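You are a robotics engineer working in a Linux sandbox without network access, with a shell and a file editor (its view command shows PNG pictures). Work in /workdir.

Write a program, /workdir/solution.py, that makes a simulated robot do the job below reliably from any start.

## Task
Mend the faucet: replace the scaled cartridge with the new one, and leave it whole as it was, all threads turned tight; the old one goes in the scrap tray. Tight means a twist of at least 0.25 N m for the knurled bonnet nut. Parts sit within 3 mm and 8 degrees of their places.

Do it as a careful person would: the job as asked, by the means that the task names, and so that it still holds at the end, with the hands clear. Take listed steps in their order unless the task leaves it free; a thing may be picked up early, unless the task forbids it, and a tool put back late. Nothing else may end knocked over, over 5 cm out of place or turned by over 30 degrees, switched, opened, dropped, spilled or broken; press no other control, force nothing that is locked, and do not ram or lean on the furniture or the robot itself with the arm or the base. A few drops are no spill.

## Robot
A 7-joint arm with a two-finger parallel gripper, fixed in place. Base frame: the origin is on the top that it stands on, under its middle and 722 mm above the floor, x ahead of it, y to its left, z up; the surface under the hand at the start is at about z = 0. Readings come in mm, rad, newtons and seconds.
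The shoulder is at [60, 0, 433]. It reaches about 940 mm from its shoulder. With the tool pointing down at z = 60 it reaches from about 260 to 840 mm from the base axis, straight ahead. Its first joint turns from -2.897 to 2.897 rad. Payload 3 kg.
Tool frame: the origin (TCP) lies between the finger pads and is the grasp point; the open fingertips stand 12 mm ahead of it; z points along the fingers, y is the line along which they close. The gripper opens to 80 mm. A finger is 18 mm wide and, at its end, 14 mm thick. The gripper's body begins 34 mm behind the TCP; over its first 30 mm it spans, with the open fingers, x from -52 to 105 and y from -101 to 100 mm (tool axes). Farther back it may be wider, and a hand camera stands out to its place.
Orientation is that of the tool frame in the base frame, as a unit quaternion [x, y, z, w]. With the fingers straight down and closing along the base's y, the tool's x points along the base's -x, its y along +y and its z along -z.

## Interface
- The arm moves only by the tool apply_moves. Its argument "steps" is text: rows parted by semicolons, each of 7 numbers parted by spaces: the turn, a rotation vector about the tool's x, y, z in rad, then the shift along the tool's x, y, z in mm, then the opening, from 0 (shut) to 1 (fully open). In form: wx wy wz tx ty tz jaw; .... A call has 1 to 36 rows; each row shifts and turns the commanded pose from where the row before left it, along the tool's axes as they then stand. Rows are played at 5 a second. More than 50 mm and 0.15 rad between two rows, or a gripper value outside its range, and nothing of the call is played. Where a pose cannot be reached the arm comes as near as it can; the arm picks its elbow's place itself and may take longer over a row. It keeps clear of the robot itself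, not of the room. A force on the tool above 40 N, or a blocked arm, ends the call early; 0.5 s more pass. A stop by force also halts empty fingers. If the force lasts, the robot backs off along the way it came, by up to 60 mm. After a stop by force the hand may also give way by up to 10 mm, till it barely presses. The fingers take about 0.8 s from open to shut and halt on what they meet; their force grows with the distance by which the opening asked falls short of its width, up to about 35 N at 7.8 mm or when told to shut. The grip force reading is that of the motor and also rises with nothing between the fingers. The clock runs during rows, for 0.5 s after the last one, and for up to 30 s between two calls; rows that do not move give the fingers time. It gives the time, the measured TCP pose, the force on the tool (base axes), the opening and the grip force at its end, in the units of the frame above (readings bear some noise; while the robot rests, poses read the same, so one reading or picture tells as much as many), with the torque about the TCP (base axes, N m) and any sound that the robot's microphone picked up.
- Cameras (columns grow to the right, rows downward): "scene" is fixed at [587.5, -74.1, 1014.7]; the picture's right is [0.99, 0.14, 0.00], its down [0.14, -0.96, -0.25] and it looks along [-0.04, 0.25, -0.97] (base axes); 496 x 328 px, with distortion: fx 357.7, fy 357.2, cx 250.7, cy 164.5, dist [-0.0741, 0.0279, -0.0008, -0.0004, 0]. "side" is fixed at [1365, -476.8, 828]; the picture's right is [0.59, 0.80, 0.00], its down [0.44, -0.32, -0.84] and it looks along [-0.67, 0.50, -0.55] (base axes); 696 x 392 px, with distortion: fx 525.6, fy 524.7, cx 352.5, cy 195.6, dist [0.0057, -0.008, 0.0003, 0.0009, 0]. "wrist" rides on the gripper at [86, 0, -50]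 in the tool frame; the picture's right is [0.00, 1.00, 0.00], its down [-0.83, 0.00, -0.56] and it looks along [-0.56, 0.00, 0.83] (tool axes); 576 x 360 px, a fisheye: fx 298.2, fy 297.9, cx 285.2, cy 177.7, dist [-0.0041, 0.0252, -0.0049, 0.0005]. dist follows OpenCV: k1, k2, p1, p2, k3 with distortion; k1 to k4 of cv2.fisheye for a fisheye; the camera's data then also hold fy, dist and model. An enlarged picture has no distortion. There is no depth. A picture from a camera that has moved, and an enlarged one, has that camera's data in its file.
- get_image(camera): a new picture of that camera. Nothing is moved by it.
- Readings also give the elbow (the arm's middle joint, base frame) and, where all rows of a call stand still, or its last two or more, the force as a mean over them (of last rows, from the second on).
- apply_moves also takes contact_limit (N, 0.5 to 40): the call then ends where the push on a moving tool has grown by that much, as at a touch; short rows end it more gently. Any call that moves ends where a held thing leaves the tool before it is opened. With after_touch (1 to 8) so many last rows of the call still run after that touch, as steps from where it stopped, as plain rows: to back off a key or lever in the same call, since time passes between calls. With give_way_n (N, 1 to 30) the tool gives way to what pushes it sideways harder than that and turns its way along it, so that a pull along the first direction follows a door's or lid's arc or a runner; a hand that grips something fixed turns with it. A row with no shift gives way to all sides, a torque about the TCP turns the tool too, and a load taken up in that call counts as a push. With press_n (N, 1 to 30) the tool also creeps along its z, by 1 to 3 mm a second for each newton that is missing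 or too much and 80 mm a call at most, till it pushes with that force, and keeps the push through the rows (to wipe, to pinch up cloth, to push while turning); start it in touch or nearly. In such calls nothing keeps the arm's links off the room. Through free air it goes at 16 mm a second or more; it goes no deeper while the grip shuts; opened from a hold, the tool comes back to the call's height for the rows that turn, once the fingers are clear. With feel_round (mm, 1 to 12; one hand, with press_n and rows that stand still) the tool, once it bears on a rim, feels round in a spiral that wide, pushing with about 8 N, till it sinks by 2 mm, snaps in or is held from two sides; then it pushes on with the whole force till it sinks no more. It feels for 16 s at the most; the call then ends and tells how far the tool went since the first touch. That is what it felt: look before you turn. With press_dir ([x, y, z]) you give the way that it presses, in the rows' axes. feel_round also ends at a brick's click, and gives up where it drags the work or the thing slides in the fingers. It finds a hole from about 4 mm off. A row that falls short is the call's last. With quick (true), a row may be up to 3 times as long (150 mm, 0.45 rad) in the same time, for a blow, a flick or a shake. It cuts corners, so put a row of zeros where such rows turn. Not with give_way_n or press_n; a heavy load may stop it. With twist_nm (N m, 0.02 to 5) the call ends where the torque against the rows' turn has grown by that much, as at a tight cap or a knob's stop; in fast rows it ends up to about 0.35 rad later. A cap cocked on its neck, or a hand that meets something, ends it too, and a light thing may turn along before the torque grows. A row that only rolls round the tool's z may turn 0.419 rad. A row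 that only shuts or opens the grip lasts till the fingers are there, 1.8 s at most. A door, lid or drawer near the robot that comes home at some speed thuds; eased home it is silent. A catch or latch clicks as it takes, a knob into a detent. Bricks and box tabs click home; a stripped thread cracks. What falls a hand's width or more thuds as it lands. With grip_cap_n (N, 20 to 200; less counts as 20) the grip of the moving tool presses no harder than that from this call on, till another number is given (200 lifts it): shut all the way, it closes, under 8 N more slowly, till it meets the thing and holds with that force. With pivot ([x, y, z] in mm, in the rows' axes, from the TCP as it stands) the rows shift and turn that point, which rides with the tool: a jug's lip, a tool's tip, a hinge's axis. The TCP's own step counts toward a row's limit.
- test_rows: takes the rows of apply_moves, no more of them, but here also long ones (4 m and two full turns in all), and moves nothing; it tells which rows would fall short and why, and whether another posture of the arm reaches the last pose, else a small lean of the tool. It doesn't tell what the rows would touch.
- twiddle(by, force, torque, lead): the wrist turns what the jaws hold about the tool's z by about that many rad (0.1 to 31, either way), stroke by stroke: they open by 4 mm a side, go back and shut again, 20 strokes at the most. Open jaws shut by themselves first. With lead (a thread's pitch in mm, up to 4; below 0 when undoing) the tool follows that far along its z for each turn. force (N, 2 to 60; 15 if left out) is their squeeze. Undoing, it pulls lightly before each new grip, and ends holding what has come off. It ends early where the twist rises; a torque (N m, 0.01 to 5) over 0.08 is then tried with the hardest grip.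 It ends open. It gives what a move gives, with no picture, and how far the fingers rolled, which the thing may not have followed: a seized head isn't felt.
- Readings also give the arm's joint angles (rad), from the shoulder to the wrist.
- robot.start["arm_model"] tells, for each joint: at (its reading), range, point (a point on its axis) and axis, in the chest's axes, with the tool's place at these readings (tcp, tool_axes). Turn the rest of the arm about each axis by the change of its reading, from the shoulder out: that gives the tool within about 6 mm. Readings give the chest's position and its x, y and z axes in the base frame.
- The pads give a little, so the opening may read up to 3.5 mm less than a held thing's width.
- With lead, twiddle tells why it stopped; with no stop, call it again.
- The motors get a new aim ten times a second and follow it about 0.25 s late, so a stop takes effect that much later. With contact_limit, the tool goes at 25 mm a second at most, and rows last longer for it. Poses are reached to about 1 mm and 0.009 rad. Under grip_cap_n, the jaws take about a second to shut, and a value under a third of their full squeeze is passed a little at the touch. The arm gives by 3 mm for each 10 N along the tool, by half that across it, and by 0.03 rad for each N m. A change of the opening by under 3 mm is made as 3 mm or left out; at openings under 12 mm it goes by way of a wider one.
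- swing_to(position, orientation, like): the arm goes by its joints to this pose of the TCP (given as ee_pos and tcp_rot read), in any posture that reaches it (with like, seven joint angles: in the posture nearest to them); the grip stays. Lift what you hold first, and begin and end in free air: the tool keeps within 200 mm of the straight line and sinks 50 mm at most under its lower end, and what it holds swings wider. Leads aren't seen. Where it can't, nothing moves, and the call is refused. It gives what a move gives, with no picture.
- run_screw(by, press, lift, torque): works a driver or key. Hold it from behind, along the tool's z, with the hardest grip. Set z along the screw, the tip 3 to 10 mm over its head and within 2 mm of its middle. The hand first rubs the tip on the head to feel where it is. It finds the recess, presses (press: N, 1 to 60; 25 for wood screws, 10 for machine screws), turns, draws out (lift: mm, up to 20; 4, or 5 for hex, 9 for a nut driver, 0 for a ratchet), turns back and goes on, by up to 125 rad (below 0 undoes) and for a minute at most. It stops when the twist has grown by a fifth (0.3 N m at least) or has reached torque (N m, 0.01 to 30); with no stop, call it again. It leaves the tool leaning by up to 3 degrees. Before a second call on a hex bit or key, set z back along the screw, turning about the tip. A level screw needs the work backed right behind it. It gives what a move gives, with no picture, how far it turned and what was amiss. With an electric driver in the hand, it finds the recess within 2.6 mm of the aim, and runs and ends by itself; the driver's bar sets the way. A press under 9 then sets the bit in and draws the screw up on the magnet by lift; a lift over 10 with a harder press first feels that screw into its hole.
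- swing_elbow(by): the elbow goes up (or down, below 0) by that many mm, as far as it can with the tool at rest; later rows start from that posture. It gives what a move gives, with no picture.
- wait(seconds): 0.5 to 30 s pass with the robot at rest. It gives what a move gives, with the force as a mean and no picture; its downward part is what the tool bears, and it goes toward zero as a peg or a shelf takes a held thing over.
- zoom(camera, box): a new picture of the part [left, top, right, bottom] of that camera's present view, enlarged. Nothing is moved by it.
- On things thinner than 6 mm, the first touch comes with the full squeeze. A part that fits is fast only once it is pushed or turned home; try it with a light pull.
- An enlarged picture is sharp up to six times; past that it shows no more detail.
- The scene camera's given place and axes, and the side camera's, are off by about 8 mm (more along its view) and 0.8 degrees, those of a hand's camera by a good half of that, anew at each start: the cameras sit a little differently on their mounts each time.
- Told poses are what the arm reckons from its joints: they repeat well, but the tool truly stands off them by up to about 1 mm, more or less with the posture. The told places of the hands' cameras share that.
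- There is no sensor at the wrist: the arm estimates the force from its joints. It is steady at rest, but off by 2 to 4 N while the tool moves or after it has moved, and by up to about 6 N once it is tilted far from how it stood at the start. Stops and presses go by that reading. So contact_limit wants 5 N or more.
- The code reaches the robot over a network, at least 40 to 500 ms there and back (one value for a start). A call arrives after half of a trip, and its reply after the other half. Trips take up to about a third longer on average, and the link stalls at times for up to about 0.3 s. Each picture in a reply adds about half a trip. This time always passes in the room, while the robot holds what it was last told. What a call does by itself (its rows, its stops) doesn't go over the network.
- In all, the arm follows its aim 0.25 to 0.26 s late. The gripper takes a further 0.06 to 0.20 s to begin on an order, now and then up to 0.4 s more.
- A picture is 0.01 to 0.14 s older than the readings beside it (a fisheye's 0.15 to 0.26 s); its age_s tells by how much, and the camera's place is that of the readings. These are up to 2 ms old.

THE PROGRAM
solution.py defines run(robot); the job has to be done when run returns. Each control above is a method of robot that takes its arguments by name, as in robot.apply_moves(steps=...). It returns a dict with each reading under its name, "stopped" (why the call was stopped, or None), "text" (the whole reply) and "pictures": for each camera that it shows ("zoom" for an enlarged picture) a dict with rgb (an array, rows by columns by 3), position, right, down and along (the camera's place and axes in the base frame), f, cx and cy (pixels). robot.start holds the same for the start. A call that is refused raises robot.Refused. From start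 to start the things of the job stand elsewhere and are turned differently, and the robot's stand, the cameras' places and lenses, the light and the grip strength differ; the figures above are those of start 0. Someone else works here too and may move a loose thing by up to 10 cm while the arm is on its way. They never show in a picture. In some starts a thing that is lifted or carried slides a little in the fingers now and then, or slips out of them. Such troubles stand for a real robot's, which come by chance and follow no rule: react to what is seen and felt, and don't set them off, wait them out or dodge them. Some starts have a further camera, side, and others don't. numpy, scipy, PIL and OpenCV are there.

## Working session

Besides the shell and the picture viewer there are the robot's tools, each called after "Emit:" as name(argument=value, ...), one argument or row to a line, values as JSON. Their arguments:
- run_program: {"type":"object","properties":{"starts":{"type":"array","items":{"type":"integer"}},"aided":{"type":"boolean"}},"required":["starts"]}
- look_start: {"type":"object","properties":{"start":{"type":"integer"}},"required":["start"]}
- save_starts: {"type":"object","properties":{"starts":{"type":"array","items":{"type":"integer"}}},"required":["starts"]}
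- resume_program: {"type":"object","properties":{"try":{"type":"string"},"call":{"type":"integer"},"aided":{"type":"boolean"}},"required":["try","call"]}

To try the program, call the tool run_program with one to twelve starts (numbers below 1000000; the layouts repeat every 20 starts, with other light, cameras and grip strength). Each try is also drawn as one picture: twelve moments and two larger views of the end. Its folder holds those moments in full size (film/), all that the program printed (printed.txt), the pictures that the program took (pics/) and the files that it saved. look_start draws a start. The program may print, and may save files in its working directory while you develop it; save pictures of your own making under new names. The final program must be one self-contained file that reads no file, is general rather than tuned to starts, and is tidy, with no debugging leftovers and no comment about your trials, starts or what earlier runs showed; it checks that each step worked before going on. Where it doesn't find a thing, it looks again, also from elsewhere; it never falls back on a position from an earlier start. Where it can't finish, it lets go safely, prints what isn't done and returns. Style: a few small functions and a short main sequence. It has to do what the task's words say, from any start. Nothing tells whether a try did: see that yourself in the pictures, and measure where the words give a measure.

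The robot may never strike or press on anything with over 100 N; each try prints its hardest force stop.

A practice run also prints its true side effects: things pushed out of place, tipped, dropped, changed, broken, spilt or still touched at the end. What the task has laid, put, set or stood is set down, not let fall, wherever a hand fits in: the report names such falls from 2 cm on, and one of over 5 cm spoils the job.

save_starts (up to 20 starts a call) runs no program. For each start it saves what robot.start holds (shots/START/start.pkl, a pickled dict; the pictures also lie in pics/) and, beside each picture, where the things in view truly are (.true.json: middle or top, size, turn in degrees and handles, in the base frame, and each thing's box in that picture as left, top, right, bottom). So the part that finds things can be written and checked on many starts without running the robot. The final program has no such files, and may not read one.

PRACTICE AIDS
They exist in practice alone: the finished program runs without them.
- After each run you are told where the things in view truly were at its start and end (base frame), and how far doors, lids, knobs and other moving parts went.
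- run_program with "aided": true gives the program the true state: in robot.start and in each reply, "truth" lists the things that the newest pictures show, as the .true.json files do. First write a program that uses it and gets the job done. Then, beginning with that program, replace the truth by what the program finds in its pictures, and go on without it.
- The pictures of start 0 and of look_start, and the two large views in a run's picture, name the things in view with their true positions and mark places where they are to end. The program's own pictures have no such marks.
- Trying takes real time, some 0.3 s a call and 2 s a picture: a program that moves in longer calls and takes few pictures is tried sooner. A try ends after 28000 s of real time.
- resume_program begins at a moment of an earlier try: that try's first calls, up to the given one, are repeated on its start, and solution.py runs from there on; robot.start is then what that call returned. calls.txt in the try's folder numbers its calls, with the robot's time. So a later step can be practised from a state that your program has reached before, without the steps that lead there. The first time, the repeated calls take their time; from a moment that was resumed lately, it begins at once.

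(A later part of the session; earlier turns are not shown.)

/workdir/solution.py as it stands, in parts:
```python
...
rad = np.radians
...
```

View /workdir/dev/m.png

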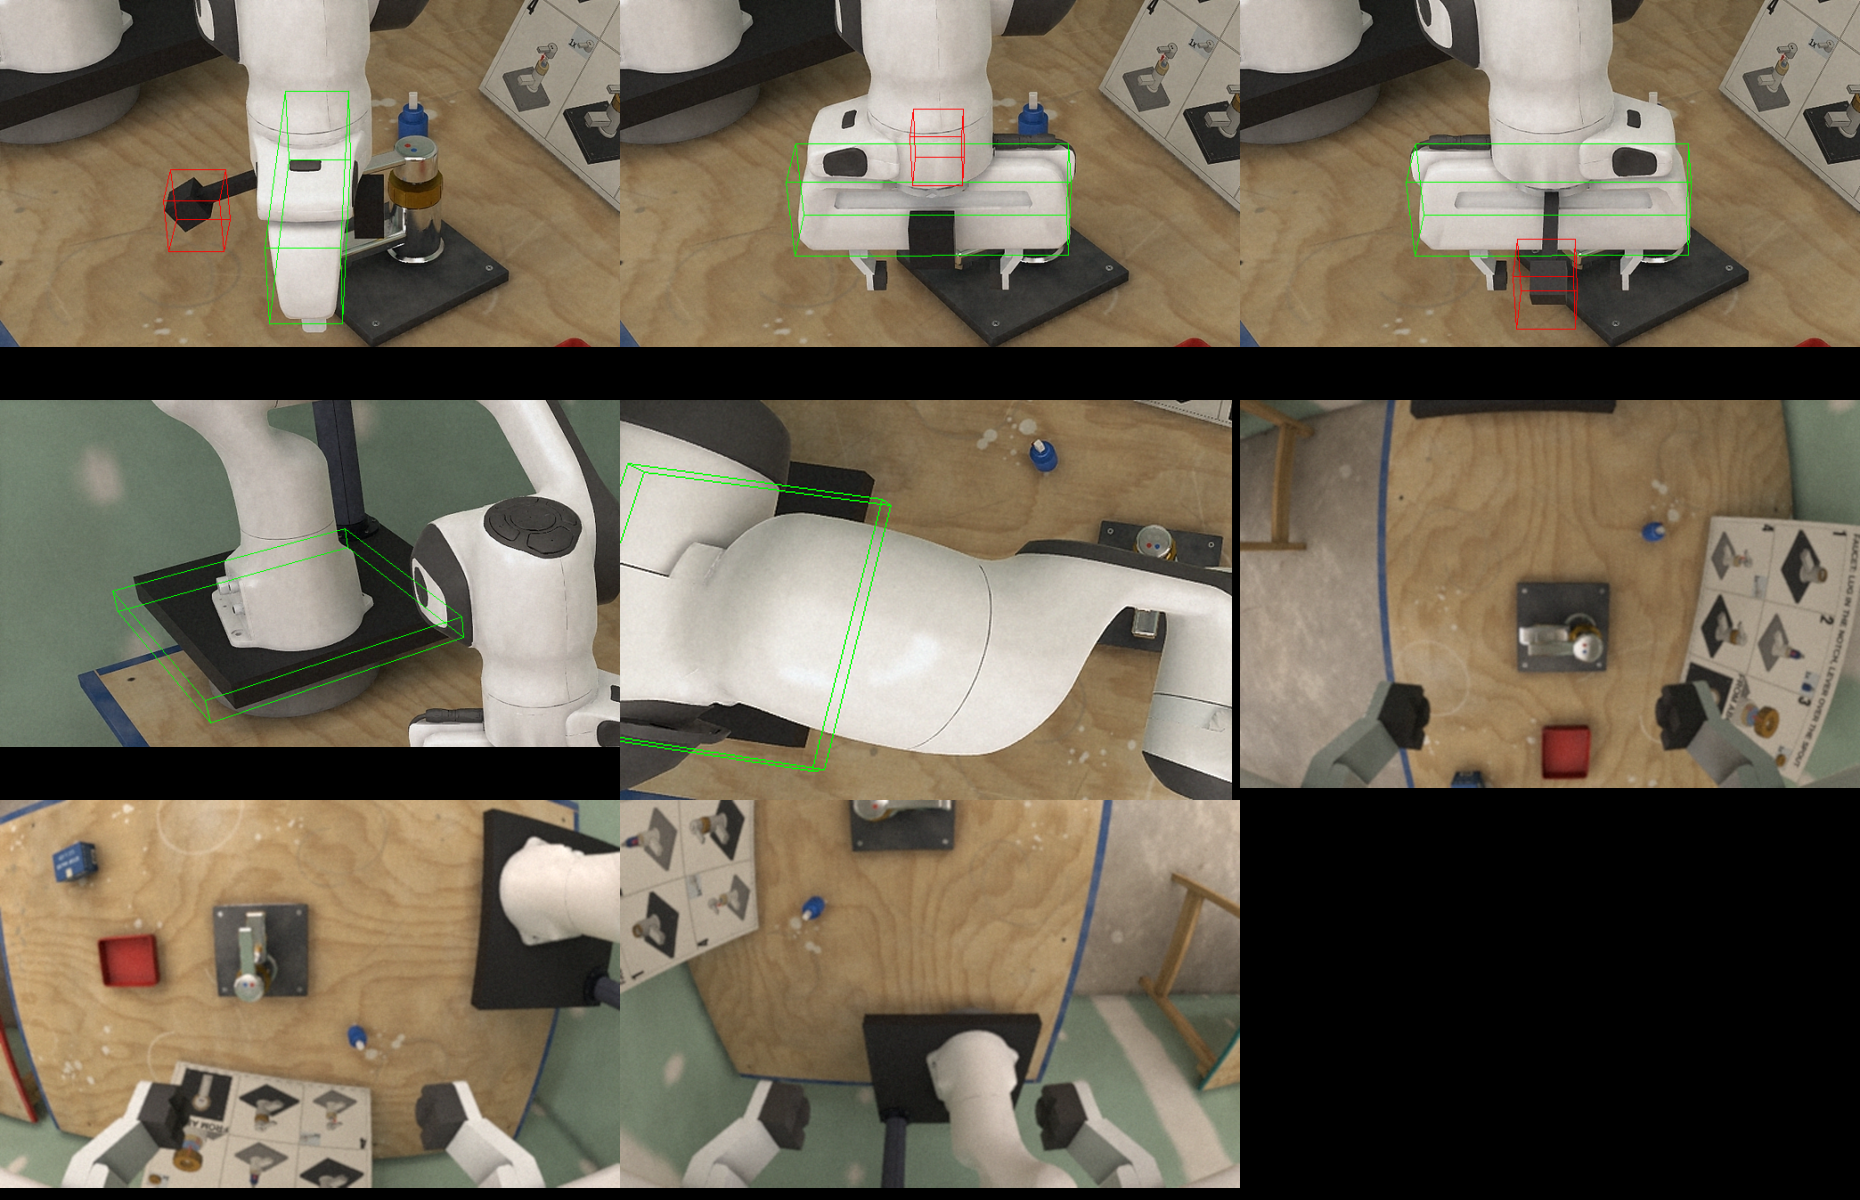

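```bash
cd /workdir
cat > dev/core.py <<'E'
import cv2
import numpy as np
from scipy.optimize import least_squares
from scipy.spatial.transform import Rotation

UP = np.array([0.0, 0.0, 1.0])


class Trouble(Exception):
    """A step could not be done."""


def pose(place=(0, 0, 0), yaw=0.0, turn=(0, 0, 0)):
    """A 4x4 pose: the rotation vector `turn`, then `yaw` about z, then the shift."""
    T = np.eye(4)
    T[:3, :3] = (Rotation.from_rotvec(yaw * UP) * Rotation.from_rotvec(turn)).as_matrix()
    T[:3, 3] = place
    return T


def hand_pose(place, heading, lean=0.0):
    """Fingers down, the camera's side toward `heading`; `lean` tips the fingers that way too."""
    return pose(place, heading, (np.pi, 0, 0)) @ pose(turn=(0, lean, 0))


def raised(T, dz):
    return pose(dz * UP) @ T


def carry(T, points):
    return np.asarray(points, float) @ T[:3, :3].T + T[:3, 3]


def rotvec(T):
    return Rotation.from_matrix(T[:3, :3]).as_rotvec()


def heading_of(T):
    return np.arctan2(T[1, 1], T[0, 1]) + np.pi / 2


def yaw_of(T):
    return np.arctan2(T[1, 0] - T[0, 1], T[0, 0] + T[1, 1])


def wrap(angle):
    return (angle + np.pi) % (2 * np.pi) - np.pi


inv = np.linalg.inv


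class Arm:
    """Moves the tool to absolute poses and keeps the newest readings."""

    def __init__(self, robot):
        self.robot, self.opening = robot, 80.0
        self.model = {key: np.array(value, float) for key, value in robot.start["arm_model"].items()}
        self.chest = np.array(robot.start["chest position"])
        self.shoulder = self.chest + self.model["point"][0]
        self.read(robot.start, resync=True)

    def read(self, reply, resync=False):
        self.reply, self.joints = reply, np.array(reply["joint angles"])
        self.tool = pose(reply["ee_pos"], turn=Rotation.from_quat(reply["tcp_rot"]).as_rotvec())
        if resync or reply["stopped"]:
            self.aim = self.tool
        return reply

    def azimuth(self, T):
        return np.arctan2(*(T[:2, 3] - self.shoulder[:2])[::-1])

    def solve(self, T, margin=0.12):
        """Elbow-up joint angles for a tool pose, or None if it is out of comfortable reach."""
        m, azimuth = self.model, self.azimuth(T)
        low, high = m["range"].T
        middle = (low[6] + high[6]) / 2
        q = np.array([azimuth, 0.5, 0, 2.0, 0, 0.6, middle + wrap(azimuth + np.pi - heading_of(T) - middle)])
        ease = np.array([1, 1, 0.4, 1, 1, 1, 1])
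        for _ in range(30):
            turns = Rotation.from_rotvec(m["axis"] * (q - m["at"])[:, None]).as_matrix()
            R, t, axes, points = np.eye(3), self.chest, [], []
            for turn, axis, point in zip(turns, m["axis"], m["point"]):
                axes.append(R @ axis)
                points.append(R @ point + t)
                R, t = R @ turn, t + R @ (point - turn @ point)
            tcp = R @ m["tcp"] + t
            error = np.r_[(T[:3, 3] - tcp) / 300, rotvec(T[:3, :3] @ m["tool_axes"] @ R.T)]
            if np.abs(error).max() < 0.003:
                return q
            J = np.c_[np.cross(axes, tcp - points) / 300, axes].T * ease
            step = ease * (J.T @ np.linalg.solve(J @ J.T + 0.002 * np.eye(6), error))
            q = np.clip(q + step / max(1, np.abs(step).max() / 0.5), low + margin, high - margin)
        return None

    def rows(self, start, goal, step):
        """Rows along the straight line, rolling the way round that the last joint allows."""
        roll = wrap(heading_of(goal) - heading_of(start))
        q = self.solve(goal) if abs(roll) > 0.3 or np.linalg.norm((goal - start)[:2, 3]) > 60 else None
        if q is not None:
            needed = wrap(self.azimuth(goal) - self.azimuth(start)) - (q[6] - self.joints[6])
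            roll = needed + wrap(roll - needed)
        rest, shift = rotvec(inv(pose(yaw=roll) @ start) @ goal), (goal - start)[:3, 3]
        count = int(max(np.linalg.norm(shift) / step, (abs(roll) + np.linalg.norm(rest)) / 0.14)) + 1
        way = [pose(start[:3, 3] + s * shift, s * roll, rotvec(start)) @ pose(turn=s * rest)
               for s in np.linspace(0, 1, count + 1)]
        return [[*rotvec(d), *d[:3, 3]] for d in (inv(a) @ b for a, b in zip(way, way[1:]))]

    def play(self, rows, **options):
        """Plays rows; tells whether they ran to their end."""
        for first in range(0, len(rows), 36):
            steps = ";".join(" ".join(f"{v:.5f}" for v in (*row, self.opening / 80)) for row in rows[first:first + 36])
            if self.read(self.robot.apply_moves(steps=steps, **options))["stopped"]:
                return False
        return True

    def move(self, goal, step=35, still=0, **options):
        rows, self.aim = self.rows(self.aim, goal, step), goal
        return self.play(rows + [[0] * 6] * still, **options)

    def settle(self):
        """Takes out what the servo left of the way to the aim."""
        for _ in range(3):
            error = inv(self.tool) @ self.aim
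            if np.linalg.norm(error[:3, 3]) < 0.35 and np.linalg.norm(rotvec(error)) < 0.005:
                break
            self.play(self.rows(self.tool, self.aim, 35))

    def grip(self, opening):
        self.opening = opening
        self.play([[0] * 6] * 2)
        return self.reply["width"]
E
cat dev/core.py > solution.py; cat >> solution.py <<'E'

def run(robot):
    a = Arm(robot); rad = np.radians
    def truth():
        r = robot.get_image(camera='wrist'); return {t['name']: t for t in r['truth']}
    known = {t['name']: t for t in robot.start['truth']}
    nut = known['knurled bonnet nut']; F = pose([*nut['centre'][:2], 0], rad(nut['yaw'])); fy = rad(nut['yaw'])
    def ev(tag):
        r = a.reply
        x = [l for l in r['text'].split('\n') if l.startswith(('heard', 'stopped', 'fingers'))]
        if x: print('   ', tag, r['clock'], r['ee_pos'][2], r['width'], [l[:70] for l in x])
    def go(T, **k):
        ok = a.move(T, **k); ev('go'); return ok
    def travel(T, z=200):
        go(raised(a.aim, max(0, z - a.aim[2, 3]))); go(raised(T, max(0, z - T[2, 3]))); go(T)
    def inhand(name, tag):
        t = truth().get(name)
        if t is None: print(tag, name, 'NOT SEEN', a.reply['width']); return
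        print(tag, name, np.round(carry(inv(a.tool), t['centre'])), 'yaw', round(np.degrees(wrap(rad(t['yaw']) - heading_of(a.tool)))), 'tilt', t['tilt'], 'w', a.reply['width'], 't', a.reply['clock'])
    def best(place, hs):
        c = []
        for h in hs:
            for lean in (0, -.2, .2, -.4, .4):
                T = hand_pose(place, h, lean); q = a.solve(T)
                if q is not None: c.append((abs(q[6] + .785) * .1 + abs(lean) * 3, len(c), T)); break
        return min(c)[2]
    def setdown(T):
        travel(raised(T, 15)); go(raised(T, -6), step=2, contact_limit=6); a.grip(min(80, a.reply['width'] + 20)); go(raised(a.aim, 60))
    ring = np.arange(0, 6.28, .3)
    spots = [carry(F, [x, y, 0]) for x in (-170, -130, 130, 150) for y in (-200, -170, -130)]
    C = np.array(known['new cartridge']['centre']) if 'new cartridge' in known else np.zeros(3)
    spots = sorted([s for s in spots if np.linalg.norm((s - C)[:2]) > 130], key=lambda s: abs(np.linalg.norm((s - a.shoulder)[:2]) - 500))
    L = spots[0]; N = [s for s in spots if np.linalg.norm(s - L) > 200][0]
    G = best(carry(F, [0, 0, 126]), [fy + np.pi / 2, fy - np.pi / 2])
    travel(raised(G, 50), 330); a.settle(); go(G); a.grip(0); inhand('faucet lever', 'grip')
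    go(raised(G, 20), step=2); go(raised(G, 50)); inhand('faucet lever', 'lift')
    GL = pose([*(L - F[:3, 3])[:2], -111]) @ G; travel(raised(GL, 30)); inhand('faucet lever', 'carried'); setdown(GL)
    GN = best(carry(F, [0, 0, 100]), ring); a.opening = 80; travel(raised(GN, 50)); a.settle(); go(GN)
    for i in range(3):
        a.read(robot.twiddle(by=-31, lead=-1.5, force=20), True); ev('tw')
        if 'come off' in a.reply['text']: break
    a.grip(0); inhand('knurled bonnet nut', 'grip'); go(raised(a.aim, 60), step=6); inhand('knurled bonnet nut', 'lift')
    G2 = best(N + [0, 0, 16], ring); travel(raised(G2, 30)); inhand('knurled bonnet nut', 'carried'); setdown(G2)
    GC = best(carry(F, [0, 0, 113]), ring); a.opening = 50; travel(raised(GC, 40)); a.settle(); go(GC); a.grip(0); inhand('scaled cartridge', 'grip')
    go(raised(GC, 50), step=6); inhand('scaled cartridge', 'lift')
    G3 = best(carry(F, [270, -20, 51]), ring); travel(raised(G3, 60)); inhand('scaled cartridge', 'carried'); print(truth().get('scrap tray')); setdown(G3)
    for name, T0, dz in (('new cartridge', None, 0), ('knurled bonnet nut', G2, 0), ('faucet lever', GL, 0)):
        if T0 is None:
            go(raised(a.aim, 200)); T0 = best(C * [1, 1, 0] + [0, 0, 48], ring[::2])
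        a.opening = 80; travel(raised(T0, 150), 280); t = truth().get(name); print('far', t); travel(raised(T0, 60), 0); t2 = truth().get(name)
        if t2 != t: print('near', t2)
        if t2 is None or t2['tilt'] > 3: continue
        c = carry(pose(t2['centre'], rad(t2['yaw'])), [0, 33 if 'lever' in name else 0, 0]); T0 = pose([*(c - T0[:3, 3])[:2], 0]) @ T0
        go(raised(T0, 60)); a.settle()
        if not go(T0, step=4, contact_limit=8): continue
        a.grip(0); inhand(name, 'grip'); go(raised(T0, 60)); inhand(name, 'lift')
        travel(pose([*(F[:3, 3] - T0[:3, 3])[:2], 170]) @ T0); inhand(name, 'carried')
        setdown(T0)
E
```

```text
(no output)
```

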